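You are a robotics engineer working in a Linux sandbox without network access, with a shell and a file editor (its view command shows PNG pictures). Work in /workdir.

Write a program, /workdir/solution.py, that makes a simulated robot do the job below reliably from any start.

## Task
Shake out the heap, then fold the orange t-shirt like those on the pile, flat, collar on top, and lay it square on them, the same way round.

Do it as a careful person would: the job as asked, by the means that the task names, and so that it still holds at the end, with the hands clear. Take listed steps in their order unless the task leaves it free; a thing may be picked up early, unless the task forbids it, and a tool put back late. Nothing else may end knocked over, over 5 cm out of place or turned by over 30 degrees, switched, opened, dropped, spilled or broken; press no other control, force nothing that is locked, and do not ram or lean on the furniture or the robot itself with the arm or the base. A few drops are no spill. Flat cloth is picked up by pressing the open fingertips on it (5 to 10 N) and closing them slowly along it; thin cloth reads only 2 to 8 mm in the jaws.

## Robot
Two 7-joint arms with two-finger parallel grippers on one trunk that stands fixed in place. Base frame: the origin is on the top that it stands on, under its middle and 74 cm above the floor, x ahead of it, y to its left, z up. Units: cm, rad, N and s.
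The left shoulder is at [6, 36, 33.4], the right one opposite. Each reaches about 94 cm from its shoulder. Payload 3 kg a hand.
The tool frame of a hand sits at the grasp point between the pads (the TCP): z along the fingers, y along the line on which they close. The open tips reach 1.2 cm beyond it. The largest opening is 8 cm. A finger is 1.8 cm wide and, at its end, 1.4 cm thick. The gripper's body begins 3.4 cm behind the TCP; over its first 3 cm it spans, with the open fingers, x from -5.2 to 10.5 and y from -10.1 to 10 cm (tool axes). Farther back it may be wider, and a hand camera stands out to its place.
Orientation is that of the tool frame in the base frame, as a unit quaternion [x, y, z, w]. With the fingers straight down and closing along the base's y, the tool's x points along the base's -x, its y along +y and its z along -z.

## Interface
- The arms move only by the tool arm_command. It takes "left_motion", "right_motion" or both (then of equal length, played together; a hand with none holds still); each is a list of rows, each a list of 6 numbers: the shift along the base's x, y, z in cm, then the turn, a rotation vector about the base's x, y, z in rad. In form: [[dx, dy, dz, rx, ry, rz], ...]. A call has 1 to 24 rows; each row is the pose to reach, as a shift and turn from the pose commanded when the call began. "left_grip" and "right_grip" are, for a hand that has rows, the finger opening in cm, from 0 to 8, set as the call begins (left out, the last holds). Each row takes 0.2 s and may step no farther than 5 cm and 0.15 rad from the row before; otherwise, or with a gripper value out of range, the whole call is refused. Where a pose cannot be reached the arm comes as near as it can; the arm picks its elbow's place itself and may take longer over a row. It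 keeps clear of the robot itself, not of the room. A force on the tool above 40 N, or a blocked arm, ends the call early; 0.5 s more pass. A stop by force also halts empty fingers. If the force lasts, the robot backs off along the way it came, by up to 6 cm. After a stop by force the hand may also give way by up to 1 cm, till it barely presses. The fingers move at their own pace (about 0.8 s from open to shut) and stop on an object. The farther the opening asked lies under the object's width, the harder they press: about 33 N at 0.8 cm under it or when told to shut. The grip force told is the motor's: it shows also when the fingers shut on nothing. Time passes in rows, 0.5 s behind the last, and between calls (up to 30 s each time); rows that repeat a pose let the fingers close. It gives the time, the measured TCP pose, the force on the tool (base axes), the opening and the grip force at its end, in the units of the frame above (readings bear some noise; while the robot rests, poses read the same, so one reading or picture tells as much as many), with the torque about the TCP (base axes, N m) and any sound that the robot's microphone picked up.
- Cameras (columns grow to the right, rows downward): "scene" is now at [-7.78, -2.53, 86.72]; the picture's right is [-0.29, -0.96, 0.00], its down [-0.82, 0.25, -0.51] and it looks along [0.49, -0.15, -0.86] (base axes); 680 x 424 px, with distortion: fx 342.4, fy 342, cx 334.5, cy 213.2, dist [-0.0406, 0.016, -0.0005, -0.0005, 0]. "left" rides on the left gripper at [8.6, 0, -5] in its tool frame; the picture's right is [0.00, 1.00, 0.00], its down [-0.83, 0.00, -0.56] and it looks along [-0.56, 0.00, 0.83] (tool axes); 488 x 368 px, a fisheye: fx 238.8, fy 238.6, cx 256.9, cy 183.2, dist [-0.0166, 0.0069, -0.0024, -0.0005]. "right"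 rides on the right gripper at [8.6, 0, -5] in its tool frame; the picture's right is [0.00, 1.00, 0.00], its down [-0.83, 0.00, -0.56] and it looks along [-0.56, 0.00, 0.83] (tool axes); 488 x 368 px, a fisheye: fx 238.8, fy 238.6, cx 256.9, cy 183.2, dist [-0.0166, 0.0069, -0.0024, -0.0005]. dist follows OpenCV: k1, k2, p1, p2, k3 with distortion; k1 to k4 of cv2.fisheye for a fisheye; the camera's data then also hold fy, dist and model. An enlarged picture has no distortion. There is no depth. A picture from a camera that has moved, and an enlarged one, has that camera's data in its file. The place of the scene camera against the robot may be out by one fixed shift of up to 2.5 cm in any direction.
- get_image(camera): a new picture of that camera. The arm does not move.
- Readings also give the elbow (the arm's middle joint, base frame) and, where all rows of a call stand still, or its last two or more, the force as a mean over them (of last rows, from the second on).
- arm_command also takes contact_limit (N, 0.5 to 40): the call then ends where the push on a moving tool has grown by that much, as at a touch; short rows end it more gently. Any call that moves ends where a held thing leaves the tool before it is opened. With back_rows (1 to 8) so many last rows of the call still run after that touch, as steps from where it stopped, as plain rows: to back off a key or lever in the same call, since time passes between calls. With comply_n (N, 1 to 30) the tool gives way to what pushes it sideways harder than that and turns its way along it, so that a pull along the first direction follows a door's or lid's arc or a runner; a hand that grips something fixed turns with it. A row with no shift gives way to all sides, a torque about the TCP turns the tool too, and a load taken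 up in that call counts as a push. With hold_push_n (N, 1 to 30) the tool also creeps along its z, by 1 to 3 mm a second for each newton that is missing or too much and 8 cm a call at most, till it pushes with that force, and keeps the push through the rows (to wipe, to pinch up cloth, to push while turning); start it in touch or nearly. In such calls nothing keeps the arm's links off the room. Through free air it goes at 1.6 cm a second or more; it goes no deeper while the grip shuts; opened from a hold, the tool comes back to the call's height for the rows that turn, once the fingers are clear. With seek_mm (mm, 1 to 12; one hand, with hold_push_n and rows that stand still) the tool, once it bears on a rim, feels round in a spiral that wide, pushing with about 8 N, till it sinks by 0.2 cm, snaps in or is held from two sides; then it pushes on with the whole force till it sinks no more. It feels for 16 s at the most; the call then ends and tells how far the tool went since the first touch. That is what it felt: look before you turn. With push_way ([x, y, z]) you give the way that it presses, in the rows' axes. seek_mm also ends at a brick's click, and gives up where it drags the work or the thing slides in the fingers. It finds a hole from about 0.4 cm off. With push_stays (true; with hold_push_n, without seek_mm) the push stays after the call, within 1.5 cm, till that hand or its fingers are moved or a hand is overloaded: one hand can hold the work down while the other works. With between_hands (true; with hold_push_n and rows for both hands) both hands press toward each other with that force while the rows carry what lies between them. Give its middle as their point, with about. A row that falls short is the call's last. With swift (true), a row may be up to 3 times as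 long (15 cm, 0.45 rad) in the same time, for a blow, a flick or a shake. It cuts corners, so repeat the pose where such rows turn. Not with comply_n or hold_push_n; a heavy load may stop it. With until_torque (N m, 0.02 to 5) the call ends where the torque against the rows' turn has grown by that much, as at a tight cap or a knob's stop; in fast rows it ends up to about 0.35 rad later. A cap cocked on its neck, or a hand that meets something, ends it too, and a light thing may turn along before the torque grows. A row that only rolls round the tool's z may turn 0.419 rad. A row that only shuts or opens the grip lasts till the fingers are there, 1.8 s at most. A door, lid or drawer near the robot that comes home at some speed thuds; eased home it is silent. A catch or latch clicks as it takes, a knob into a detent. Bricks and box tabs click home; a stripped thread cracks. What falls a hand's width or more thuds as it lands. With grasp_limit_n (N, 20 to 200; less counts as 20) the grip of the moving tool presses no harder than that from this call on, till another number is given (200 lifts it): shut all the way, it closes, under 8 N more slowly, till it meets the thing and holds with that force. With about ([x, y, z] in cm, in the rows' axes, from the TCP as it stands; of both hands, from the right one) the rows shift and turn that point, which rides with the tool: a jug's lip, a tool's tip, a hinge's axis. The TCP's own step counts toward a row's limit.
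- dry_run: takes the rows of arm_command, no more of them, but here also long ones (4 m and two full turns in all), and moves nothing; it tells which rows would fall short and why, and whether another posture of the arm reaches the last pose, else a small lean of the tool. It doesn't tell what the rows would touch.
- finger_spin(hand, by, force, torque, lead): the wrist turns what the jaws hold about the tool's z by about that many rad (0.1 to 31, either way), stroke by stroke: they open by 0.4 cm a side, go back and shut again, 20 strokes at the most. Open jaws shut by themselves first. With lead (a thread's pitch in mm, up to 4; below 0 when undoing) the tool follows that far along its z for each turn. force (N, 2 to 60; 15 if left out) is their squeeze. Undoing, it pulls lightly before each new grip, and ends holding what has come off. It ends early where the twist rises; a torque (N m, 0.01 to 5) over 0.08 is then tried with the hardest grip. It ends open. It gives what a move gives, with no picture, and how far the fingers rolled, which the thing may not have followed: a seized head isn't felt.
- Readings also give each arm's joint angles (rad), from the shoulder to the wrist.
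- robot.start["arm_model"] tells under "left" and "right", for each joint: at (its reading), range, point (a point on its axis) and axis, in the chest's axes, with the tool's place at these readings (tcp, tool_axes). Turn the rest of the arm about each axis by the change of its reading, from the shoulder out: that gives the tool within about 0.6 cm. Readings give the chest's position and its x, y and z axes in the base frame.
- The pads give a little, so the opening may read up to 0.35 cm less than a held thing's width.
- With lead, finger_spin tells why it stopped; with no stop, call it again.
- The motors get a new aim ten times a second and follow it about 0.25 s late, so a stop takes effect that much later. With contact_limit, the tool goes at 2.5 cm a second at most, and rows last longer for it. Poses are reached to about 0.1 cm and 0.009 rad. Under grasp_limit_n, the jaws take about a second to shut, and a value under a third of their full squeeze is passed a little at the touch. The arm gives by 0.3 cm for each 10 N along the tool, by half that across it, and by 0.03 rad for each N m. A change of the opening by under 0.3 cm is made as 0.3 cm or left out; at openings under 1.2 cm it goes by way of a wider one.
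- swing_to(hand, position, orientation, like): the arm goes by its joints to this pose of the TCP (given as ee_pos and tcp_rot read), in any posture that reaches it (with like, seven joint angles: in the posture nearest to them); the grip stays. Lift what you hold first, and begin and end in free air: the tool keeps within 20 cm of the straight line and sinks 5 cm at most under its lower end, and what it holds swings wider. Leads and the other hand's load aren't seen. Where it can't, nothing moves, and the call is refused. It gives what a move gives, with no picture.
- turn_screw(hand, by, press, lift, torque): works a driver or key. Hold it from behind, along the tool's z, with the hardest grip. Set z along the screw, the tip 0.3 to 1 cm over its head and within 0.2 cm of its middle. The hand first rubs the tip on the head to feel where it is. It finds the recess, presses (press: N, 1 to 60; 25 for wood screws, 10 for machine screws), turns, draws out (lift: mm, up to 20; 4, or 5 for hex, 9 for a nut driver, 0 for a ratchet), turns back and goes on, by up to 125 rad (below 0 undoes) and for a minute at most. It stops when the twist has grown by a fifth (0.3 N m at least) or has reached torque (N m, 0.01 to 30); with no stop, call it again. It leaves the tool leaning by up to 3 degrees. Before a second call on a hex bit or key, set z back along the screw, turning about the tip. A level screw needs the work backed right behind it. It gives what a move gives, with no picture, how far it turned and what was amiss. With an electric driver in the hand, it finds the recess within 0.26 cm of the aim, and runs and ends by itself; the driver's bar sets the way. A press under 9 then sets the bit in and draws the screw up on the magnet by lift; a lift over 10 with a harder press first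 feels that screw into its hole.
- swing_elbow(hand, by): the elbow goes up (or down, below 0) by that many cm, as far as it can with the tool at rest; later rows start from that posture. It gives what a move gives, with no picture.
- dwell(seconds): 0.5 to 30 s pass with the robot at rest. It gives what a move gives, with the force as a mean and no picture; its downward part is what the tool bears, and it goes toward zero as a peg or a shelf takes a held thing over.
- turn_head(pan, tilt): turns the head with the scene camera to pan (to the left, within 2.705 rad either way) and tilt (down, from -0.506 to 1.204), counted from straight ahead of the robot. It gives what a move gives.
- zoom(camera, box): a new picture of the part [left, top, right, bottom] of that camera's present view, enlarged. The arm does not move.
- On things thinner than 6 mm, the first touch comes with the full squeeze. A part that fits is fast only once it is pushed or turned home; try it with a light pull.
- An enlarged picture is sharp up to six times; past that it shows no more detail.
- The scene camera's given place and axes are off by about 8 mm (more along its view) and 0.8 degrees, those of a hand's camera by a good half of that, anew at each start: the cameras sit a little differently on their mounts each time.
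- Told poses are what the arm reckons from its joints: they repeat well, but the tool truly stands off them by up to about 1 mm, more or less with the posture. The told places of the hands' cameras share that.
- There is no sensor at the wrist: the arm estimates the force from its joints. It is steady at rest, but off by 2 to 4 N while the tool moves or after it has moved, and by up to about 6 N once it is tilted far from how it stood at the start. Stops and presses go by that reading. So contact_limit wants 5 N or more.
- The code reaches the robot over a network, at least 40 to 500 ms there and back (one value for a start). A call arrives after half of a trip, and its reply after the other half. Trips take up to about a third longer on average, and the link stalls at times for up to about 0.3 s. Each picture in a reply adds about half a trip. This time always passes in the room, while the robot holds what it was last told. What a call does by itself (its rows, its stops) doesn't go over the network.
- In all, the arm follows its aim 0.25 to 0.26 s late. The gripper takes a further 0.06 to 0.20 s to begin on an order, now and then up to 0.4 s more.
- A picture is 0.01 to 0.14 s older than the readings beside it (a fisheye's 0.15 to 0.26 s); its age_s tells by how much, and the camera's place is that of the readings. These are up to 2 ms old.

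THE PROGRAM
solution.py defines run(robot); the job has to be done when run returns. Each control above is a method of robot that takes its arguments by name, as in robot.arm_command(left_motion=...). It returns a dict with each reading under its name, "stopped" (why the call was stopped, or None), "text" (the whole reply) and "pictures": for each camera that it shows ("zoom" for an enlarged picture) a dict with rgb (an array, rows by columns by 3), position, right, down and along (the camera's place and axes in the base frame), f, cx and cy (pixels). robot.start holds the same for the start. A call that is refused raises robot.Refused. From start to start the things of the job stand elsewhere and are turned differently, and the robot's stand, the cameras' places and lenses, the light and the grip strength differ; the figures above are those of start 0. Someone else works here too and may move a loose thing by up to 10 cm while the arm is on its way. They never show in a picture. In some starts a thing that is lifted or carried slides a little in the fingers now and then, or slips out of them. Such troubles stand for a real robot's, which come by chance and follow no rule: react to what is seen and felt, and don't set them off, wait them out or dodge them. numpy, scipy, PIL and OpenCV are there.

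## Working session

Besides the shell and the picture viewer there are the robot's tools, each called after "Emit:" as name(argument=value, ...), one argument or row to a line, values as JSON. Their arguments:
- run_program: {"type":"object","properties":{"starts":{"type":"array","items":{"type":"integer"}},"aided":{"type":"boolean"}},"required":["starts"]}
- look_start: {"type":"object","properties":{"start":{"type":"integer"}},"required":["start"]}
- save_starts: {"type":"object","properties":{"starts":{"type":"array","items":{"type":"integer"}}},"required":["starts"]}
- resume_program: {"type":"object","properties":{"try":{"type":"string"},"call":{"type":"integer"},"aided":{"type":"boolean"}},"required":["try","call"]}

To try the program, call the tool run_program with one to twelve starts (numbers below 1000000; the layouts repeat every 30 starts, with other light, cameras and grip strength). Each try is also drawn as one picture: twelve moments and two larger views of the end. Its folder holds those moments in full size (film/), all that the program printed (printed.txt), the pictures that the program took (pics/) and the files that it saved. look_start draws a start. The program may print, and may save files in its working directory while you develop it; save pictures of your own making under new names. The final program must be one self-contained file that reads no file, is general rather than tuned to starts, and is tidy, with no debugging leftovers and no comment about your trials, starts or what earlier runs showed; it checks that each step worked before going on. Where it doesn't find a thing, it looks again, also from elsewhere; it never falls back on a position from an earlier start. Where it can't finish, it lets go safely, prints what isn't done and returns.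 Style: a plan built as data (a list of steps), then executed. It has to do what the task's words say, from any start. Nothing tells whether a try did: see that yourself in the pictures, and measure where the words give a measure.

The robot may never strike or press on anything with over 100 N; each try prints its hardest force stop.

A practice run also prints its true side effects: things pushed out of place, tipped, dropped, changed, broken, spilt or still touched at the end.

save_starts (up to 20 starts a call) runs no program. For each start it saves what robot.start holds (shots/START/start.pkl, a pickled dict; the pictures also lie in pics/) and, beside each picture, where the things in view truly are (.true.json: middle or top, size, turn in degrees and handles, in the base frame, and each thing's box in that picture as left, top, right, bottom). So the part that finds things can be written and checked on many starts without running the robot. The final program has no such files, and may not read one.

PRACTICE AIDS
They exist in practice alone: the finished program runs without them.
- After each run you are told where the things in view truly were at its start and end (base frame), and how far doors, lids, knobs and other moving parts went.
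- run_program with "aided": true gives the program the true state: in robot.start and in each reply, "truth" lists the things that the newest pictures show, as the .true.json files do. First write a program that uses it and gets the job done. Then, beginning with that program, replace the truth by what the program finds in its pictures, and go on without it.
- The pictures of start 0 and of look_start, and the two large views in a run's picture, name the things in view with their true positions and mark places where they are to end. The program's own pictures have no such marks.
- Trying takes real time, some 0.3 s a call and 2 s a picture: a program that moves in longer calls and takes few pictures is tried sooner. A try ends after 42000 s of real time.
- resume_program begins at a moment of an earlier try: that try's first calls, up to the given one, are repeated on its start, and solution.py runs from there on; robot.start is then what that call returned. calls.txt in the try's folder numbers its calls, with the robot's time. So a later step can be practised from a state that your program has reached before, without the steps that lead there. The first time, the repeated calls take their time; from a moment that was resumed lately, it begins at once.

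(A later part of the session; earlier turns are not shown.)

```bash
cd /workdir/w; cat base.py
```

```text
import copy
import itertools
import time
from collections import namedtuple

import cv2
import numpy as np
from scipy.spatial.transform import Rotation as Rot

HANDS = ("left", "right")
OTHER = {"left": "right", "right": "left"}
SHOULDER = {"left": np.array([6.0, 36.0, 33.4]), "right": np.array([6.0, -36.0, 33.4])}
INWARD = {"left": -90.0, "right": 90.0}
UPPER, FORE = 32.7, 39.3
CAMERA_PLACE = np.array([8.6, 0.0, -5.0])
CAMERA_AXES = np.array([(0.0, -0.83, -0.56), (1.0, 0.0, 0.0)])
DOWN = Rot.from_quat([0, 1, 0, 0])
RES = 4.0
X_TOP, Y_TOP, MAP_SHAPE = 70.0, 62.0, (288, 480)
GRID = np.stack(np.meshgrid(X_TOP - np.arange(MAP_SHAPE[0]) / RES,
                            Y_TOP - np.arange(MAP_SHAPE[1]) / RES, indexing="ij"), -1)


class Trouble(Exception):
    """A step went otherwise than planned."""


# ---------------------------------------------------------------- geometry

def norm(v):
    return np.linalg.norm(v, axis=-1)


def unit(v):
    v = np.asarray(v, float)
    return v / (norm(v) + 1e-9)


def cross(a, b):
    a, b = np.asarray(a), np.asarray(b)
    return a[..., 0] * b[..., 1] - a[..., 1] * b[..., 0]


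def heading(v):
    return float(np.degrees(np.arctan2(v[1], v[0])))


def direction(deg):
    return np.array([np.cos(np.radians(deg)), np.sin(np.radians(deg))])


def wrap(deg, period=360.0):
    return (deg + period / 2) % period - period / 2


def pose(xy, z, yaw, lean=(0.0, 0.0)):
    """TCP place, the way the hand's camera looks, and the way the fingers lean (degrees)."""
    return np.array([xy[0], xy[1], z, yaw, lean[0], lean[1]], float)


def attitude(p):
    lean = Rot.from_rotvec(np.radians([p[5], -p[4], 0.0]))
    return lean * Rot.from_euler("z", p[3], degrees=True) * DOWN


def posture(hand, p, margin=0.0):
    """The joint angles that reach a pose with the elbow straight up, or None, and the elbow's x.
    The margin (cm) keeps the elbow from being quite folded or stretched."""
    out = p[:2] - SHOULDER[hand][:2]
    tilt = np.radians(np.dot(p[4:], unit(out)))
    s, c = np.sin(tilt), np.cos(tilt)
    wrist = np.array([norm(out) - 20.7 * s - 8.8 * c, p[2] + 20.7 * c - 8.8 * s - SHOULDER[hand][2]])
    span = norm(wrist)
    if wrist[0] < 12 or not 21.8 + margin <= span <= 69.5 - margin / 2:
        return None, 0.0
    rise = np.arctan2(wrist[1], wrist[0]) + np.arccos((UPPER ** 2 + span ** 2 - FORE ** 2) / (2 * UPPER * span))
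    shoulder = 1.316 - rise
    elbow = 3.608 - np.arccos((UPPER ** 2 + FORE ** 2 - span ** 2) / (2 * UPPER * FORE))
    base, roll = np.radians([heading(out), heading(out) - p[3]]) * np.sign(INWARD[hand])
    joints = [base, shoulder, 0.0, elbow, 0.0, np.pi - tilt - shoulder - elbow, roll]
    return [float(q) for q in joints], SHOULDER[hand][0] + UPPER * np.cos(rise) * unit(out)[0]


def comfortable(hand, xy, z, lean=(0.0, 0.0)):
    """Whether the arm reaches this with ease, its elbow up and clear of the wall behind it."""
    joints, elbow_x = posture(hand, pose(xy, z, 0.0, lean), 2.5)
    return joints is not None and elbow_x >= -12.5


def reaching(hand, xy, z, yaw, lean=(0.0, 0.0)):
    """The pose, with the least further lean that makes it comfortable."""
    out = np.asarray(xy, float) - SHOULDER[hand][:2]
    way = unit(out) * (1 if norm(out) > 45 else -1)
    for more in range(0, 50, 2):
        leant = np.asarray(lean, float) + more * way
        if comfortable(hand, xy, z, leant) or np.dot(leant, way) > 40:
            break
    return pose(xy, z, yaw, leant)


def looking_from(hand, eye, yaw):
    """The pose that puts the hand's camera at this point."""
    p = reaching(hand, eye[:2] + CAMERA_PLACE[0] * direction(yaw), eye[2] + CAMERA_PLACE[2], yaw)
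    p[:3] = eye - attitude(p).apply(CAMERA_PLACE)
    return p


# ---------------------------------------------------------------- pictures

def project(cam, pts):
    d = np.asarray(pts, float) - cam["position"]
    x, y, z = d @ cam["right"], d @ cam["down"], d @ cam["along"]
    k = cam.get("dist")
    if cam.get("model") == "fisheye":
        r = np.hypot(x, y) + 1e-9
        t = np.minimum(np.arctan2(r, z), 1.5)
        g = t * (1 + k[0] * t ** 2 + k[1] * t ** 4 + k[2] * t ** 6 + k[3] * t ** 8) / r
        a, b = g * x, g * y
    else:
        a, b = x / np.maximum(z, 1e-3), y / np.maximum(z, 1e-3)
        if k is not None:
            r2 = np.minimum(a * a + b * b, 4.0)
            g = 1 + k[0] * r2 + k[1] * r2 ** 2 + k[4] * r2 ** 3
            a, b = (a * g + 2 * k[2] * a * b + k[3] * (r2 + 2 * a * a),
                    b * g + k[2] * (r2 + 2 * b * b) + 2 * k[3] * a * b)
    return np.stack([cam["cx"] + cam["f"] * a, cam["cy"] + cam.get("fy", cam["f"]) * b], -1)


def sample(cam, pts):
    """The colours at a grid of points, and which of them the camera sees past the fingers."""
    uv = project(cam, pts).astype(np.float32)
    rgb = cv2.remap(cam["rgb"], uv[..., 0], uv[..., 1], cv2.INTER_LINEAR)
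    h, w = cam["rgb"].shape[:2]
    seen = (uv[..., 0] > 1) & (uv[..., 0] < w - 2) & (uv[..., 1] > 1) & (uv[..., 1] < h - 2)
    if cam.get("model") == "fisheye":
        seen &= (uv[..., 1] < 0.67 * h) & (norm(uv - (cam["cx"], cam["cy"])) < 0.97 * cam["f"])
    return rgb, seen


def top_view(cam, z=0.4):
    return sample(cam, np.dstack([GRID, np.full(MAP_SHAPE, z)]))


def to_pixels(xy):
    xy = np.asarray(xy, float)
    return np.stack([(Y_TOP - xy[..., 1]) * RES, (X_TOP - xy[..., 0]) * RES], -1)


def to_table(px):
    px = np.asarray(px, float)
    return np.stack([X_TOP - px[..., 1] / RES, Y_TOP - px[..., 0] / RES], -1)


def read(chart, xy):
    px = np.rint(to_pixels(xy)).astype(int)
    return chart[np.clip(px[..., 1], 0, MAP_SHAPE[0] - 1), np.clip(px[..., 0], 0, MAP_SHAPE[1] - 1)]


def paint(polygon):
    return cv2.fillPoly(np.zeros(MAP_SHAPE, np.uint8), [np.rint(to_pixels(polygon)).astype(np.int32)], 1) > 0


def warmth(rgb):
    f = cv2.GaussianBlur(rgb.astype(np.float32), (0, 0), 0.7) + 4
    return (f[..., 0] - f[..., 2]) / f[..., 0], (f[..., 0] - f[..., 1]) / f[..., 0]


def orange(rgb, glare=0.36):
    """Where the picture shows the cloth; a paler hue counts where its red is overexposed."""
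    over_blue, over_green = warmth(rgb)
    return (over_blue > 0.42) & (over_green > 0.2) | (rgb[..., 0] > 240) & (over_blue > glare) & (over_green > 0.07)


def disc(cm):
    n = 2 * int(round(cm * RES)) + 1
    return cv2.getStructuringElement(cv2.MORPH_ELLIPSE, (n, n))


def grow(mask, cm):
    op = cv2.dilate if cm > 0 else cv2.erode
    return op(mask.astype(np.uint8), disc(abs(cm))) > 0


def borders(mask):
    return cv2.findContours(mask.astype(np.uint8), cv2.RETR_EXTERNAL, cv2.CHAIN_APPROX_NONE)[0]


def largest(mask):
    """The largest patch, with its holes filled."""
    out = np.zeros(mask.shape, np.uint8)
    if mask.any():
        cv2.drawContours(out, [max(borders(mask), key=cv2.contourArea)], -1, 1, -1)
    return out > 0


def main_patch(mask):
    """The largest patch, without specks and cracks."""
    return largest(grow(grow(grow(grow(mask, -0.25), 0.25), 0.5), -0.5))


def outline(mask):
    return to_table(max(borders(mask), key=cv2.contourArea)[:, 0]) if mask.any() else np.zeros((0, 2))


def white_print(rgb, cloth):
    """The pale, bright marks well inside the cloth."""
    inner = grow(cloth, -1.0)
    if not inner.any():
        return inner
    over_blue = warmth(rgb)[0]
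    level = np.median(rgb[..., 0][inner])
    glare = (rgb[..., 0] > 240) & (over_blue > 0.33)
    return inner & (over_blue < 0.68 * np.median(over_blue[inner])) & (rgb[..., 0] > 0.8 * level) & ~glare


def table_edges(cam):
    """x of the table's far edge and y of its right edge."""
    rgb, seen = top_view(cam, 0.0)
    warm = np.where(seen & ~grow(orange(rgb) & (GRID[..., 1] > -38), 1), warmth(rgb)[0], np.nan)
    xs, ys = GRID[:, 0, 0], GRID[0, :, 1]

    def step(rows, at, lo, hi):
        profile = np.array([np.median(v[np.isfinite(v)]) if np.isfinite(v).any() else np.nan for v in rows])
        jump = np.nan_to_num(np.abs(profile[4:] - profile[:-4])) * ((at[2:-2] > lo) & (at[2:-2] < hi))
        near = np.abs(np.arange(len(jump)) - jump.argmax()) <= 3
        return float(np.average(at[2:-2][near], weights=jump[near] + 1e-9))

    far = step(warm[:, (ys > -38) & (ys < 5)], xs, 46, 66)
    side = step(warm[(xs > 22) & (xs < far - 2)].T, ys, -54, -36)
    return far, side


def remounted(cam, error):
    """A hand's picture, its camera shifted along the tool's x and y and turned about them by the error."""
    axes = np.array([cam["right"], cam["down"], cam["along"]])
    shift, turn = error.reshape(2, 2) @ CAMERA_AXES @ axes
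    right, down, along = Rot.from_rotvec(np.radians(turn)).apply(axes)
    return {**cam, "position": cam["position"] + shift, "right": right, "down": down, "along": along}


def mounting_error(pairs, region):
    """The error of a camera's mounting under which pairs of pictures, each from one spot, agree best.
    Also gives the largest difference in colour that is left."""
    shared = [region & grow(top_view(a, 1.0)[1] & top_view(b, 1.0)[1], -3.5) for a, b in pairs]

    def mismatch(error):
        def chart(cam):
            return cv2.GaussianBlur(warmth(top_view(remounted(cam, error), 1.0)[0])[0], (0, 0), 0.7 * RES)

        return np.concatenate([(chart(a) - chart(b))[both] for (a, b), both in zip(pairs, shared)])

    error = np.zeros(4)
    for _ in range(5):
        now = mismatch(error)
        slope = np.stack([(mismatch(error + step) - now) / 0.1 for step in 0.1 * np.eye(4)], -1)
        error -= np.linalg.solve(slope.T @ slope + 0.05 * np.eye(4), slope.T @ now + 0.05 * error)
    return error, np.abs(mismatch(error)).max(initial=0)


class View:
    """The cloth within a region, seen from above; each spot is taken from the nearest cameras.
    With `vivid`, only what is about as deep in colour as the cloth counts, which leaves out wood."""

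    def __init__(self, cams, region, z=0.4, vivid=False):
        total, weights = np.zeros(MAP_SHAPE + (3,)), np.zeros(MAP_SHAPE)
        for cam in cams:
            rgb, seen = top_view(cam, z)
            weight = seen * np.exp(-norm(GRID - np.asarray(cam["position"])[:2]) / 2.5)
            total += rgb * weight[..., None]
            weights += weight
        self.rgb = (total / np.maximum(weights, 1e-30)[..., None]).astype(np.uint8)
        self.known = region & (weights > 0)
        self.mask = main_patch(orange(self.rgb) & self.known)
        if vivid and self.mask.any():
            depth = warmth(self.rgb)[1]
            self.mask = main_patch(self.mask & (depth > 0.58 * np.percentile(depth[self.mask], 75)))
        self.points = GRID[self.mask]
        self.area = len(self.points) / RES ** 2
        self.outline = outline(self.mask)
        self.free = read(grow(self.known, -0.75), self.outline)
        self.centre = self.points.mean(0) if self.area else np.zeros(2)
        self.marks = GRID[white_print(self.rgb, self.mask)]

    def around(self, point, radius=3.5):
        """How much of a disc about the point is cloth, and the way out of that cloth."""
        inside = self.points[norm(self.points - point) < radius]
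        return len(inside) / (np.pi * (radius * RES) ** 2), unit(point - inside.mean(0))

    def differs(self, other, point, radius=7.0):
        """The share of the cloth about the point that only one of the two views shows."""
        both = self.known & other.known & (norm(GRID - point) < radius)
        return ((self.mask ^ other.mask) & both).sum() / max(((self.mask | other.mask) & both).sum(), 1)

    def corners(self):
        """The outline's tips, as (point, way out, sharpness from 0 to 1)."""
        kernel = disc(3.5).astype(np.float32)
        maybe = self.mask | (~self.known & grow(self.mask, 2.0))
        share = read(cv2.filter2D(maybe.astype(np.float32), -1, kernel / kernel.sum()), self.outline)
        found = []
        for i in np.argsort(share):
            point = self.outline[i]
            if share[i] < 0.45 and all(norm(point - other[0]) > 5 for other in found):
                found.append((point, self.around(point)[1], float(np.clip((0.5 - share[i]) / 0.25, 0, 1))))
        return found

    def notch(self, a, b):
        """How deep the outline dips behind the line between two of its points."""
        i, j = sorted(int(norm(self.outline - p).argmin()) for p in (a, b))
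        stretch = min(self.outline[i:j + 1], np.vstack([self.outline[j:], self.outline[:i + 1]]), key=len)
        way = unit(b - a)
        return (cross(way, stretch - a) * np.sign(cross(way, self.centre - a))).max()

    def extreme(self, point, out, slack, radius=4.0):
        """The outline's outermost point near the given one; slack is the cost of going sideways."""
        d = self.outline - point
        score = np.where(norm(d) < radius, d @ out - slack * np.abs(cross(d, out)), -np.inf)
        return self.outline[score.argmax()] if np.isfinite(score).any() else None


# ---------------------------------------------------------------- the shirt's outline

# u runs across the shirt from its middle, v from the hem to the collar.
HALF = np.array([(15.3, 0), (15.4, 24), (19.4, 23.6), (24.8, 32), (15, 38.3), (5.7, 42.6), (3, 41.6)])
PATTERN = np.vstack([HALF, HALF[::-1] * (-1, 1)])
HEM, SLEEVE, SHOULDER_SEAM = HALF[0], HALF[3], HALF[4]
AREA = cv2.contourArea(PATTERN.astype(np.float32))
LENGTH = HALF[:, 1].max()
PIVOT = np.array([0.0, 21.0])


def misfit_chart():
    """The cost of an outline point by its place on the pattern: low on the border, high outside."""
    inside = paint(PATTERN - PIVOT + GRID.mean((0, 1))).astype(np.uint8)
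    d = (cv2.distanceTransform(1 - inside, cv2.DIST_L2, 5) - cv2.distanceTransform(inside, cv2.DIST_L2, 5)) / RES
    return np.minimum(np.abs(d) / 2.0, 1) + np.clip((d - 2.0) / 2.5, 0, 2)


MISFIT = misfit_chart()


class Shape:
    """The flat shirt at a place on the table; angle is the way from its hem to its collar."""

    def __init__(self, middle, angle):
        self.middle, self.angle = np.asarray(middle, float), angle
        self.axes = np.array([direction(angle - 90), direction(angle)])

    def place(self, uv):
        return self.middle + (np.asarray(uv, float) - PIVOT) @ self.axes

    def own(self, xy):
        return (np.asarray(xy, float) - self.middle) @ self.axes.T + PIVOT

    def covered(self, view, polygon):
        part = paint(self.place(polygon)) & view.known
        return (part & view.mask).sum() / max(part.sum(), 1)

    def spilt(self, view):
        return (view.mask & ~grow(paint(self.place(PATTERN)), 1.5)).sum() / RES ** 2

    def matched(self, view):
        """The length of the outline that runs along the pattern's border."""
        cost = read(MISFIT, self.own(view.outline[view.free]) - PIVOT + GRID.mean((0, 1)))
        return (cost < 0.65).sum() * 1.1 / RES


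def fit_shape(view, guess=None):
    points, origin = view.outline[view.free][::4], GRID.mean((0, 1))

    def search(middle, angles, reach, step):
        steps = np.arange(-reach, reach + 1e-6, step)
        shifts = np.stack(np.meshgrid(steps, steps), -1).reshape(-1, 2)
        for angle in angles:
            axes = Shape(middle, angle).axes
            cost = read(MISFIT, (points - middle) @ axes.T - shifts[:, None] + origin).mean(1)
            yield cost.min(), Shape(middle + shifts[cost.argmin()] @ axes, angle)

    if guess is None:
        rough = search(view.centre, range(0, 360, 5), 12, 1.2)
    else:
        rough = search(guess.middle, guess.angle + np.arange(-16, 17, 4), 7, 1.0)
    rough = sorted(rough, key=lambda found: found[0])[:5]
    fine = [found for _, s in rough for found in search(s.middle, s.angle + np.arange(-3, 4), 1.2, 0.3)]
    return min(fine, key=lambda found: found[0])[1]


# ---------------------------------------------------------------- the arms

class Rig:
    """Moves the hands through poses, in as few calls as the rows allow."""

    def __init__(self, robot):
        self.robot = robot
        self.state = robot.start
        self.mounting = {}
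        self.at = {h: pose(self.tcp(h), 0, INWARD[h] / 2) for h in HANDS}
        for h in HANDS:
            self.settle(h)

    def tcp(self, hand):
        return np.array(self.state[hand + "_ee_pos"], float)

    def width(self, hand):
        return self.state[hand + "_width"]

    def settle(self, hand):
        """Takes the measured pose as the one that the hand is at."""
        turn = Rot.from_quat(self.state[hand + "_tcp_rot"])
        fingers = turn.apply([0, 0, 1])
        lean = unit(fingers[:2]) * np.degrees(np.arccos(np.clip(-fingers[2], -1, 1)))
        upright = attitude(pose((0, 0), 0, 0, lean)) * DOWN.inv()
        yaw = heading((upright.inv() * turn).apply([-1, 0, 0]))
        last = self.at[hand][3]
        self.at[hand] = pose(self.tcp(hand), self.tcp(hand)[2], last + wrap(yaw - last), lean)

    def picture(self, camera):
        time.sleep(0.25)
        cam = self.robot.get_image(camera=camera)["pictures"][camera]
        return remounted(cam, self.mounting[camera]) if camera in self.mounting else cam

    def closeup(self, scene, pts):
        """An enlarged picture, by the scene camera, of the space about these points."""
        uv = project(scene, pts).reshape(-1, 2)
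        size = np.array(scene["rgb"].shape[1::-1])
        box = np.r_[np.clip(uv.min(0), 0, size - 40), np.clip(uv.max(0), 40, size)]
        return self.robot.zoom(camera="scene", box=[int(v) for v in box])["pictures"]["zoom"]

    def command(self, **args):
        try:
            self.state = self.robot.arm_command(**args)
        except self.robot.Refused as refusal:
            return str(refusal)
        log_call(self.state, args)
        return self.state["stopped"]

    def rows(self, legs, hands, step, turn):
        """Cuts legs of {hand: pose} into rows of at most `step` cm and `turn` rad."""
        now, rows = {h: self.at[h] for h in hands}, []
        for leg in legs:
            goal = {h: leg.get(h, now[h]) for h in hands}
            n = max(max(norm(goal[h][:3] - now[h][:3]) / step,
                        np.radians(norm(goal[h][3:] - now[h][3:])) / turn) for h in hands)
            n = max(1, int(np.ceil(n - 1e-6)))
            rows += [{h: now[h] + (goal[h] - now[h]) * (i + 1) / n for h in hands} for i in range(n)]
            now = goal
        return rows

    def motion(self, hand, rows):
        back = Rot.from_quat(self.state[hand + "_tcp_rot"]).inv()
        return np.array([np.r_[r[hand][:3] - self.tcp(hand), (attitude(r[hand]) * back).as_rotvec()] for r in rows])

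    def feasible(self, *legs, step=4.8):
        """Whether the arms, by the robot's own reckoning, can run through these legs."""
        hands = [h for h in HANDS if any(h in leg for leg in legs)]
        while len(rows := self.rows(legs, hands, step, step / 25)) > 24:
            step *= 1.15
        text = self.robot.dry_run(**{h + "_motion": self.motion(h, rows).tolist() for h in hands})["text"]
        log("  DRY", len(rows), text[:330].replace("\n", " | "))
        return "fall short" not in text

    def first_feasible(self, ways, otherwise, step=4.8):
        return next((legs for legs in ways if self.feasible(*legs, step=step)), otherwise)

    def move(self, *legs, step=4.8, rest=0, grip=None, **options):
        """Runs through legs of {hand: pose}; gives the reason if it is stopped or falls short."""
        hands = [h for h in HANDS if any(h in leg for leg in legs) or h in (grip or {})]
        scale = 3 if options.get("swift") else 1
        rows = self.rows(legs, hands, step, 0.13 * scale)
        rows += rows[-1:] * rest
        args = {h + "_grip": float(w) for h, w in (grip or {}).items()}
        detours = 0
        while rows:
            motion = {h: self.motion(h, rows[:24]) for h in hands}
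            wide = np.any([norm(m[:, 3:]) > 2.2 for m in motion.values()], axis=0)
            n = max(wide.argmax(), 1) if wide.any() else len(wide)
            args.update({h + "_motion": self.legal(m[:n], scale).tolist() for h, m in motion.items()})
            stopped, args = self.command(**args, **options), {}
            off = [max(norm(self.tcp(h) - row[h][:3]) for h in hands) for row in rows[:n]]
            if not stopped and off[-1] < 1.5:
                self.at.update({h: rows[n - 1][h].copy() for h in hands})
                rows = rows[n:]
                continue
            for h in hands:
                self.settle(h)
            log("  OFF", {h: np.round(rows[n - 1][h]).tolist() for h in hands}, [l for l in self.state["text"].split("\n") if "short" in l or "near as" in l]) if not options.get("contact_limit") else None
            rows, detours = rows[int(np.argmin(off)) + 1:], detours + 1
            if stopped or not rows or detours > 2:
                return stopped or "a hand fell short of its pose"
            rows = self.rows(rows[min(2, len(rows) - 1):], hands, step + 0.01, 0.131 * scale)
        return None

    @staticmethod
    def legal(motion, scale):
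        last = np.zeros(6)
        for row in motion:
            for part, limit in ((slice(0, 3), 4.98 * scale), (slice(3, 6), 0.149 * scale)):
                d = row[part] - last[part]
                row[part] = last[part] + d * min(1.0, limit / (norm(d) + 1e-9))
            last = row
        return motion

    def still(self, hands, rows=1, grip=None, **options):
        args = {h + "_motion": [[0.0] * 6] * rows for h in hands}
        if grip is not None:
            args.update({h + "_grip": float(grip) for h in hands})
        stopped = self.command(**args, **options)
        for h in hands:
            self.at[h][:3] = self.tcp(h)
        return stopped

    def swing(self, hand, goal):
        """Goes by the joints to a pose, arriving with the elbow straight up; tells whether it got there."""
        try:
            self.state = self.robot.swing_to(hand=hand, position=goal[:3].tolist(), like=posture(hand, goal)[0],
                                             orientation=attitude(goal).as_quat().tolist())
            log_call(self.state, {"SWING": hand})
        except self.robot.Refused:
            log("  SWING refused", hand)
            return False
        self.at[hand] = goal.copy()
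        if norm(self.tcp(hand) - goal[:3]) > 1:
            self.settle(hand)
            return False
        return True

    def askew(self, hand):
        """How far the arm has turned its elbow aside, in rad."""
        return abs(self.state[hand + "_joint angles"][2])

    def straighten(self, hands, allowed=0.25):
        for hand in hands:
            if self.askew(hand) > allowed and posture(hand, self.at[hand])[0]:
                self.swing(hand, self.at[hand])

    def shifted(self, hand, by):
        p = self.at[hand].copy()
        p[:3] += by
        return p
```

```bash
cd /workdir/w; sed -n 1,450p job.py
```

```text
# ---------------------------------------------------------------- grips

BITE = 1.3
GAP = 14.2
YAWS = {"left": (-155, 25), "right": (-25, 155)}


class Grip:
    """A pinch that lies `depth` inside the outline's point `tip`; `out` is the way out of the cloth."""

    def __init__(self, tip, out, depth=2.2, slack=0.3, pads=None, opening=4.0):
        self.tip, self.out, self.depth, self.slack = tip, unit(out), depth, slack
        self.pads, self.opening = pads, opening
        self.yaw, self.lean, self.tilt, self.thick = 0.0, 0.0, 0.0, 0.0
        self.above, self.wary = 14.0, 0.0

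    @property
    def xy(self):
        return self.tip - self.depth * self.out

    def taken_by(self, hand, yaw, lean=None):
        """This grip with a yaw and a comfortable lean, or None. Unless a lean is wished for,
        it keeps the wrist a little bent, where the arm can tell how hard it presses."""
        def cost(angle):
            wrist = posture(hand, pose(self.xy, 1.5, yaw, angle * direction(yaw)))[0][5]
            return abs(angle) + 55 * max(0.22 - wrist, 0) if lean is None else abs(angle - lean)

        leans = [a for a in range(-26, 20, 2) if all(comfortable(hand, self.xy, z, a * direction(yaw)) for z in (1.5, 4))]
        if not leans:
            return None
        grip = copy.copy(self)
        grip.yaw, grip.lean = yaw, min(leans, key=cost)
        return grip

    def hover(self, hand):
        """The pose from which the hand's camera sees the grip's place."""
        return reaching(hand, self.xy, self.above + self.thick, self.yaw, (self.lean + self.wary) * direction(self.yaw))

    def pose(self, height):
        """The hand's pose with the fingertips that high over the cloth."""
        z = 1.5 + self.thick + 0.8 * abs(np.sin(np.radians(self.lean))) + height
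        return pose(self.xy, z, self.yaw, self.lean * direction(self.yaw) - self.tilt * self.out)

    def fingers(self):
        return self.xy + np.outer((1, -1), direction(self.yaw + 90)) * (self.opening / 2 + 0.7)

    def caught(self):
        """The spot of the cloth that comes to lie at the shut fingertips."""
        closing = direction(self.yaw + 90)
        return self.xy - 0.4 * self.opening * closing * np.sign(closing @ self.out)


def hovering(grips):
    return {hand: grip.hover(hand) for hand, grip in grips.items()}


def arms_apart(poses):
    """How far the two arms keep from each other in these poses, seen from above."""
    left, right = (np.vstack([np.linspace(end, p[:2] - 28 * np.sin(np.radians(p[4:])), 25)
                              for end in (SHOULDER[h][:2], p[:2])]) for h, p in poses.items())
    return norm(left[:, None] - right).min()


def line_angle(left, right):
    return -90 + wrap(heading(right - left) + 90)


def as_pair(left, right):
    """The two grips as the hands would take them, or None if they can't."""
    angle = line_angle(left.xy, right.xy)
    if abs(angle + 90) > 105:
        return None
    pair = {}
    for hand, grip, turn in (("left", left, 0), ("right", right, 180)):
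        turns = (0, 20, -20, 40, -40, 60, -60) if grip.pads is None else (wrap(grip.pads - angle, 180),)
        ways = (grip.taken_by(hand, float(np.clip(angle + turn + more, *YAWS[hand]))) for more in turns)
        pair[hand] = next(filter(None, ways), None)
    return pair if all(pair.values()) and arms_apart(hovering(pair)) > 13 else None


def wide(middle, z, angle, span):
    """Both hands `span` apart, the right one toward `angle` from the left, their cameras outward."""
    half = direction(angle) * span / 2
    return {"left": reaching("left", middle - half, z, angle), "right": reaching("right", middle + half, z, angle + 180)}


def tight(middle, z, angle, lean=(0.0, 0.0), apart=(11, 11), splay=0, span=GAP + 0.6):
    """Both hands close together, their wrists leaning apart, and further as far as the arms need."""
    way, aside = direction(angle), direction(angle + 90)
    found = []
    for shared in range(-12, 13, 4):
        cost, poses = 2 * abs(shared), {}
        for hand, side, away in zip(HANDS, (-1, 1), apart):
            xy, leant = middle + side * way * span / 2, lean + (shared - away * side) * way - side * splay * aside
            fitting = [more for more in range(-48, 49, 4) if comfortable(hand, xy, z, leant + more * aside)]
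            more = min(fitting, key=abs, default=0)
            cost += abs(more) if fitting else 100
            poses[hand] = pose(xy, z, angle + 90 * (side + 1), leant + more * aside)
        found.append((cost, poses))
    return min(found, key=lambda option: option[0])[1]


def parted(poses, way):
    """Poses of a close pair of hands, slid apart along this way, each toward its own side."""
    way = way * np.sign(way[1])
    slide = np.clip(-8 - (poses["left"][1] + poses["right"][1]) / 2, -12, 12)
    return {h: reaching(h, p[:2] + (slide + (12 if h == "left" else -12)) * way, p[2] + 3, p[3]) for h, p in poses.items()}


def arc(rope, turn, lands, high=0.85):
    """Distance past the crease and height of a hand that has turned a flap of this length over by `turn`."""
    past = -rope * np.cos(np.radians(turn)) + (1.1 if turn == 180 else 0.8 if turn > 90 else 0)
    return past, max(1.5 + (lands - 1.5) * min(turn / 90, 1), 1.4 + high * rope * np.sin(np.radians(turn)))


# ---------------------------------------------------------------- what is measured

HANG = np.array([44.0, -13.0])
SHORTEST_SIDE, LONGEST_SIDE = 30.5, 39.5


class Hanging:
    """The shirt between the raised hands, from a picture of the scene camera."""

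    Z, Y = np.meshgrid(np.arange(44.5, -2, -1 / RES), np.arange(32, -32, -1 / RES), indexing="ij")
    SPOTS = np.dstack([np.full(Z.shape, HANG[0]), HANG[1] + Y, Z])

    def __init__(self, cam, span, left_limit):
        rgb, seen = sample(cam, self.SPOTS)
        over_blue, over_green = warmth(rgb)
        floor = max(np.median(over_blue[(side * self.Y > 28) & (self.Z > 24) & seen]) for side in (1, -1))
        sheen = (over_blue > floor + 0.12) & (over_green > 0.12)
        cloth = main_patch((orange(rgb, 0.27) | sheen) & seen & (self.Y < min(24, left_limit - HANG[1])))
        pale = cv2.morphologyEx(1 - over_blue, cv2.MORPH_TOPHAT, disc(1.5))
        marks = (pale > 0.14) & grow(cloth, -1.25) & (self.Z < 39)
        self.shows_front = marks.sum() > 18 * RES ** 2
        depths = np.where(cloth, 46 - self.Z, 0).max(0)
        shallow = np.percentile(depths[np.abs(self.Y[0]) < span / 2 - 2], 30)
        self.by_end = span < SHORTEST_SIDE and shallow > 37.5
        self.by_side = SHORTEST_SIDE < span < LONGEST_SIDE and cloth.sum() > 30 * span * RES ** 2 and shallow < 37.5
        self.hem_leftward = 0.0
        self.shallow, self.cloth = shallow, cloth  #dbg
        if self.by_side:
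            cuff = self.Y[cloth & (self.Z < self.Z[cloth].min() + 4)].mean()
            lower_edge = np.stack([self.Y[0], depths], -1)[depths > 20]
            armpits = [self.dip(lower_edge[side * (lower_edge[:, 0] - cuff) >= 0]) for side in (1, -1)]
            chest = self.Y[marks].mean() if self.shows_front else 0.0
            self.hem_leftward = armpits[0] - armpits[1] - 0.5 * cuff - 2.0 * chest
        show("face", np.where(marks[..., None], np.uint8((255, 0, 255)), rgb), cloth)
        log("HANG fill %.1f print %.0f hem_leftward %.1f" % (cloth.sum() / span / RES ** 2, marks.sum() / RES ** 2, self.hem_leftward), self.by_side, "shallow %.1f" % shallow)

    @staticmethod
    def dip(edge):
        """How far a stretch of the lower edge stays behind its convex hull."""
        if len(edge) < 5:
            return 0.0
        hull = cv2.convexHull(np.float32(np.vstack([edge, edge[[0, -1]] * (1, 0)])))
        return max(cv2.pointPolygonTest(hull, (float(y), float(depth)), True) for y, depth in edge)


class Box:
    """The rectangle about a folded shirt; `way` is its axis nearest to the given way."""

    def __init__(self, view, way):
        along = np.roll(view.outline, 12, 0) - view.outline
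        angle = np.degrees(np.angle(np.exp(4j * np.arctan2(along[:, 1], along[:, 0])).sum())) / 4
        self.angle = heading(way) + wrap(angle - heading(way), 90)
        self.across, self.way = self.axes = np.array([direction(self.angle - 90), direction(self.angle)])
        low, high = np.percentile(view.points @ self.axes.T, [4, 96], axis=0)
        self.middle = (low + high) / 2 @ self.axes
        self.width, self.length = self.size = (high - low) / 0.92
        self.fill = view.area / self.size.prod()
        self.jut = self.overhang(view)
        self.corners = self.middle + np.array([(1, 1), (1, -1), (-1, -1), (-1, 1)]) * self.size / 2 @ self.axes  #dbg

    def overhang(self, view):
        """How far the cloth in a view reaches past this rectangle, across it and along it."""
        return np.abs((view.points - self.middle) @ self.axes.T).max(0) - self.size / 2


class Pile(Box):
    """The top of the pile from two pictures; `way` runs from its collar to its fold."""

    REGION = (GRID[..., 1] > 8) & (GRID[..., 0] > 12) & (GRID[..., 0] < 56)

    def __init__(self, cams, heights):
        patch = grow(View(cams[:1], self.REGION, 4.0, vivid=True).mask, -2.5)
        if patch.sum() < 60 * RES ** 2:
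            raise Trouble("the pile is not in sight")
        spots = GRID[patch][None]

        def detail(cam, z):
            blue = sample(cam, np.dstack([spots, np.full(spots.shape[:2], z)]))[0][0, :, 2].astype(float)
            return (blue - blue.mean()) / (blue.std() + 1e-9)

        self.z = max(np.arange(*heights, 0.25), key=lambda z: (detail(cams[0], z) * detail(cams[1], z)).mean())
        self.view = view = View(cams, self.REGION, self.z - 0.5, vivid=True)
        way = np.linalg.eigh(np.cov(view.points.T))[1][:, 1]
        toward_fold = view.marks.mean(0) - view.centre if len(view.marks) else np.array([1.0, 0.0])
        super().__init__(view, way * np.sign(way @ toward_fold))
        log("pile", self.middle.round(1), self.z, "%.1f x %.1f way %.0f print %.1f fill %.2f jut" % (self.width, self.length, self.angle, len(view.marks) / RES ** 2, self.fill), self.jut.round(1))
        show("pile", view.rgb, view.mask, [], [self.corners])

    def is_plausible(self):
        return 15 < self.width < 22 and 19 < self.length < 26 and self.fill > 0.95 and len(self.view.marks) > 0


# ---------------------------------------------------------------- the job

SURVEY = {"left": pose((35, 2), 42, -90), "right": pose((36, -30), 42, 90)}
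ASIDE = {"left": pose((42, 30), 30, -90), "right": pose((42, -55), 30, 90)}
NEAR, FAR = 1, -1
HEM_SPOT, CUFF_U = np.array([12.3, 1.4]), 22.3

# Two grips to lift the shirt by. Where they hold one side: the hand at the hem, and the u of the other's spot.
Hold = namedtuple("Hold", "merit grips hem_hand sleeve_u", defaults=(None, CUFF_U))


class Job:
    def __init__(self, robot):
        self.robot, self.rig = robot, Rig(robot)
        self.holding = set()
        self.failed = []
        self.pile = self.view = self.laid = self.held_line = self.swapped_u = None
        self.face_down, self.span = False, 0.0

    def seconds(self):
        return self.rig.state["t"] - self.robot.start["t"]

    # ---- small moves

    def go(self, *legs, **options):
        stopped = self.rig.move(*legs, **options)
        self.check_hold()
        if stopped:
            raise Trouble(stopped)

    def check_hold(self):
        lost = {h for h in self.holding if self.rig.width(h) < 0.08}
        self.holding -= lost
        if lost:
            raise Trouble("the cloth slipped from the fingers")

    def let_go(self, sweeps, opening=4.0):
        """Opens the fingers, and gives the legs that draw them off along their sweeps and up."""
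        rig = self.rig
        self.holding.clear()
        rig.still(HANDS, 1, grip=opening)
        swept = {h: rig.shifted(h, np.r_[sweeps[h], 0.3]) for h in HANDS}
        return [{h: reaching(h, p[:2], p[2] + rise, p[3], p[4:]) for h, p in swept.items()} for rise in (0, 9)]

    def recover(self):
        """Puts down over the table whatever is still held, and frees the hands."""
        rig = self.rig
        if self.holding:
            hand = sorted(self.holding)[0]
            other = OTHER[hand]
            rig.move({hand: reaching(hand, rig.at[hand][:2], 48, rig.at[hand][3], rig.at[hand][4:]),
                      other: reaching(other, rig.at[other][:2], 44, rig.at[other][3], rig.at[other][4:])}, grip={other: 5})
            rig.move({hand: reaching(hand, (42, -24 if hand == "left" else -2), 48, INWARD[hand]), other: ASIDE[other]},
                     {hand: reaching(hand, (38, -2 if hand == "left" else -24), 6, INWARD[hand])})
            self.holding.clear()
            self.laid = self.held_line = None
        rig.still(HANDS, 1, grip=5)
        rig.move({h: reaching(h, rig.at[h][:2], max(rig.at[h][2], 16), rig.at[h][3], rig.at[h][4:]) for h in HANDS})
        self.view = None

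    def try_to(self, action, *args):
        try:
            action(*args)
        except Trouble as trouble:
            print(f"Setback: {trouble}.")
            log("TROUBLE", trouble)
            self.recover()

    def to_survey(self, *before):
        rig = self.rig
        if before:
            rig.move(*before)
        for _ in range(2):
            for h in HANDS:
                if norm(rig.at[h] - SURVEY[h]) > 1:
                    rig.swing(h, SURVEY[h])
        if any(norm(rig.at[h] - SURVEY[h]) > 1 for h in HANDS):
            rig.move(SURVEY)
            rig.straighten(HANDS)

    def survey(self, *before, z=0.4):
        self.to_survey(*before)
        self.view = View([self.rig.picture(h) for h in HANDS], self.region, z)
        if self.view.area < 60:
            self.go(ASIDE)
            self.view = View([self.rig.picture("scene")], self.region, z)
            self.to_survey()
        if self.view.area < 60:
            raise Trouble("the shirt is not in sight")
        return self.view

    def on_table(self, xy, margin=2.2):
        return xy[0] < self.far - margin and xy[1] > self.side + margin

    def aim(self, hand, grip, flat):
        """Corrects a grip by a close picture, so that it lies on the table with a finger on the cloth."""
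        close = View([self.rig.picture(hand)], self.region, 0.4 + grip.thick)
        tip = close.extreme(grip.tip, grip.out, grip.slack, 3.5)
        show("close", close.rgb, close.mask, [grip.tip] + ([] if tip is None else [tip]))
        log("  aim", hand, None if tip is None else (tip - grip.tip).round(1), "%.2f" % close.differs(self.view, grip.tip))
        if tip is None or (flat and close.differs(self.view, grip.tip) > 0.45):
            raise Trouble("the cloth is no longer where it was")
        grip.tip = tip if grip.slack < 1 else grip.tip + grip.out * ((tip - grip.tip) @ grip.out)
        while not (self.on_table(grip.xy) and read(close.mask | ~close.known, grip.fingers()).any()):
            grip.depth += 0.25
            if grip.depth > 8:
                raise Trouble("a grip lies off the table")

    def catch(self, grips):
        """Presses the open fingers on the cloth and shuts them."""
        self.go(*({h: g.pose(height) for h, g in grips.items()} for height in (3.5, 1.1, 0.3)))
        self.rig.still(grips, min(3 + int(3 * max(g.thick for g in grips.values())), 24), hold_push_n=7)
        if self.rig.still(grips, 1, grip=0, hold_push_n=7):
            self.rig.still(grips, 1, grip=0)
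        self.holding |= {h for h in grips if self.rig.width(h) > 0.1}
        log("PINCH", {h: (g.xy.round(1).tolist(), round(float(g.depth), 1), round(g.yaw), g.lean, self.rig.width(h)) for h, g in grips.items()})

    def pinch(self, grips, *before, flat=True):
        """Looks closely at each grip's place and takes the cloth there, deeper in where it is missed."""
        todo = dict(grips)
        for _ in range(3):
            self.go(*before, hovering(todo), grip={h: g.opening for h, g in todo.items()})
            if not any(g.wary for g in grips.values()):
                self.rig.straighten(todo, 0.4)
            for h, g in todo.items():
                self.aim(h, g, flat)
            self.catch(todo)
            todo, before, flat = {h: g for h, g in todo.items() if h not in self.holding}, (), False
            if not todo:
                return
            for g in todo.values():
                g.depth += 0.5
        raise Trouble("the fingers did not catch the cloth")

    # ---- finding things

    def find_table(self):
        self.to_survey()
        self.robot.turn_head(pan=-0.1, tilt=0.85)
        self.scene = self.rig.picture("scene")
        self.far, self.side = table_edges(self.rig.picture("right"))
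        self.table = (GRID[..., 0] < self.far + 0.3) & (GRID[..., 0] > 10) & (GRID[..., 1] > self.side + 0.3)
        self.region = self.table & (GRID[..., 1] < 10)

    def calibrate(self):
        """Finds how each hand's camera sits on its mount, by turning it about its own place over the heap."""
        heap = self.survey().centre
        for hand in HANDS:
            if hand in self.rig.mounting:
                continue
            spot, cams = heap + (2, 0) - 7 * direction(INWARD[hand]), []
            for z, turn in ((46, 45), (46, -45), (21, -45), (21, 45)):
                self.go({hand: looking_from(hand, np.r_[spot, z], INWARD[hand] + turn), OTHER[hand]: ASIDE[OTHER[hand]]})
                cams.append(self.rig.picture(hand))
            error, left_over = mounting_error([cams[:2], cams[2:]], grow(self.region, -2) & (norm(GRID - heap) < 20))
            log("CAL", hand, error.round(2).tolist(), "%.2f" % left_over)
            if left_over > 0.25 or np.abs(error).max() > 2.5:
                raise Trouble("the pictures of the heap do not agree")
            self.rig.mounting[hand] = error

    def pile_pictures(self, y=25, z=40):
        cams = []
        for x in (36, 50):
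            self.go({"left": pose((x, y), z, -90, (0, 20))})
            cams.append(self.rig.picture("left"))
        return cams

    def find_pile(self):
        """Measures the pile, from other places if need be, and lays out the room to work in beside it."""
        self.to_survey()
        for vantage in ((25, 40), (34, 46), (16, 46)):
            try:
                pile = Pile(self.pile_pictures(*vantage), (1.0, 12.0))
            except Trouble:
                continue
            if pile.is_plausible():
                self.pile = pile
                break
        if self.pile is None:
            raise Trouble("the pile is not in sight")
        self.crease, self.pile_side = self.pile.width / 2 + 0.15, self.pile.view.outline[:, 1].min()
        self.left_end = float(np.clip(self.pile_side - 7.5, 7, 12))
        self.region = self.table & (GRID[..., 1] < 24) & ~grow(self.pile.view.mask, 3.0)
        log("table %.1f %.1f left_end %.1f" % (self.far, self.side, self.left_end))

    # ---- shaking out

    def single_grip(self, view, hands, merit):
        """The best of the outline's tips that one of these hands can pinch, the pads along the tip."""
        tips = view.corners() + [(p, view.around(p)[1], 0.0) for p in view.outline[::12]]
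        for point, out, _ in sorted(tips, key=lambda tip: -merit(*tip)):
            for hand in hands:
                yaw = INWARD[hand] + np.clip(wrap(heading(out) - INWARD[hand], 180), -75, 75)
                grip = Grip(point, out, 1.9).taken_by(hand, yaw)
                if grip and self.on_table(point, 1) and not self.has_failed([grip]):
                    return hand, grip
        raise Trouble("no tip of the cloth is in reach")

    def has_failed(self, grips):
        return any(len(spots) == len(grips) and norm(spots - [g.tip for g in grips]).max() < 4 for spots in self.failed)

    def attempt(self, grips, *before, **options):
        """Pinches, and remembers the places for as long as that has not led anywhere."""
        self.failed.append(np.array([g.tip for g in grips.values()]))
        self.pinch(grips, *before, **options)

    def shake_out(self):
        """Shakes the shirt from one hand, trails its lowest tip on the table and takes that with the other."""
        rig, view = self.rig, self.survey()
        hand, grip = self.single_grip(view, ("right", "left"), lambda p, out, sharp: norm(p - view.centre) + 5 * sharp)
        other = OTHER[hand]
        show("heap", view.rgb, view.mask, [grip.xy])
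        self.attempt({hand: grip}, {**hovering({hand: grip}), other: ASIDE[other]}, flat=False)
        way = np.array([0.0, 1.0 if hand == "left" else -1.0])
        start = np.array([43.0, -29.0 if hand == "left" else 10.0])

        def along(cm, z):
            return {hand: reaching(hand, start + cm * way, z, INWARD[hand])}

        self.go({hand: rig.shifted(hand, (0, 0, 10))}, along(0, 56))
        self.go(*(along(0, z) for z in (42, 56, 42, 56)), step=14.5, swift=True)
        self.go(along(0, 49), along(27, 37), {**along(49, 17), other: pose(start + 9 * way, 30, INWARD[other])})
        self.view = view = View([rig.picture(other)], self.region)
        if view.area < 20:
            raise Trouble("the trailing end is not in sight")
        _, grip = self.single_grip(view, [other], lambda p, out, sharp: -p @ way + 5 * sharp)
        show("trail", view.rgb, view.mask, [grip.xy])
        self.pinch({other: grip}, flat=False)
        self.lift()
        self.flick()
        self.lay(Hold(0, None))

    # ---- holding with both hands

    @staticmethod
    def raising(left, right):
        """The legs that raise the shirt from these two places till it hangs free."""
        angle, start = line_angle(left, right), (left + right)[:2] / 2
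        return [wide(start + (HANG - start) * t, 14 + 32 * t, angle + (-90 - angle) * t,
                     norm(right - left) if t else norm((right - left)[:2])) for t in (0, 0.33, 0.67, 1)]

    def lift(self):
        """Raises the shirt between the hands and draws its upper edge taut."""
```

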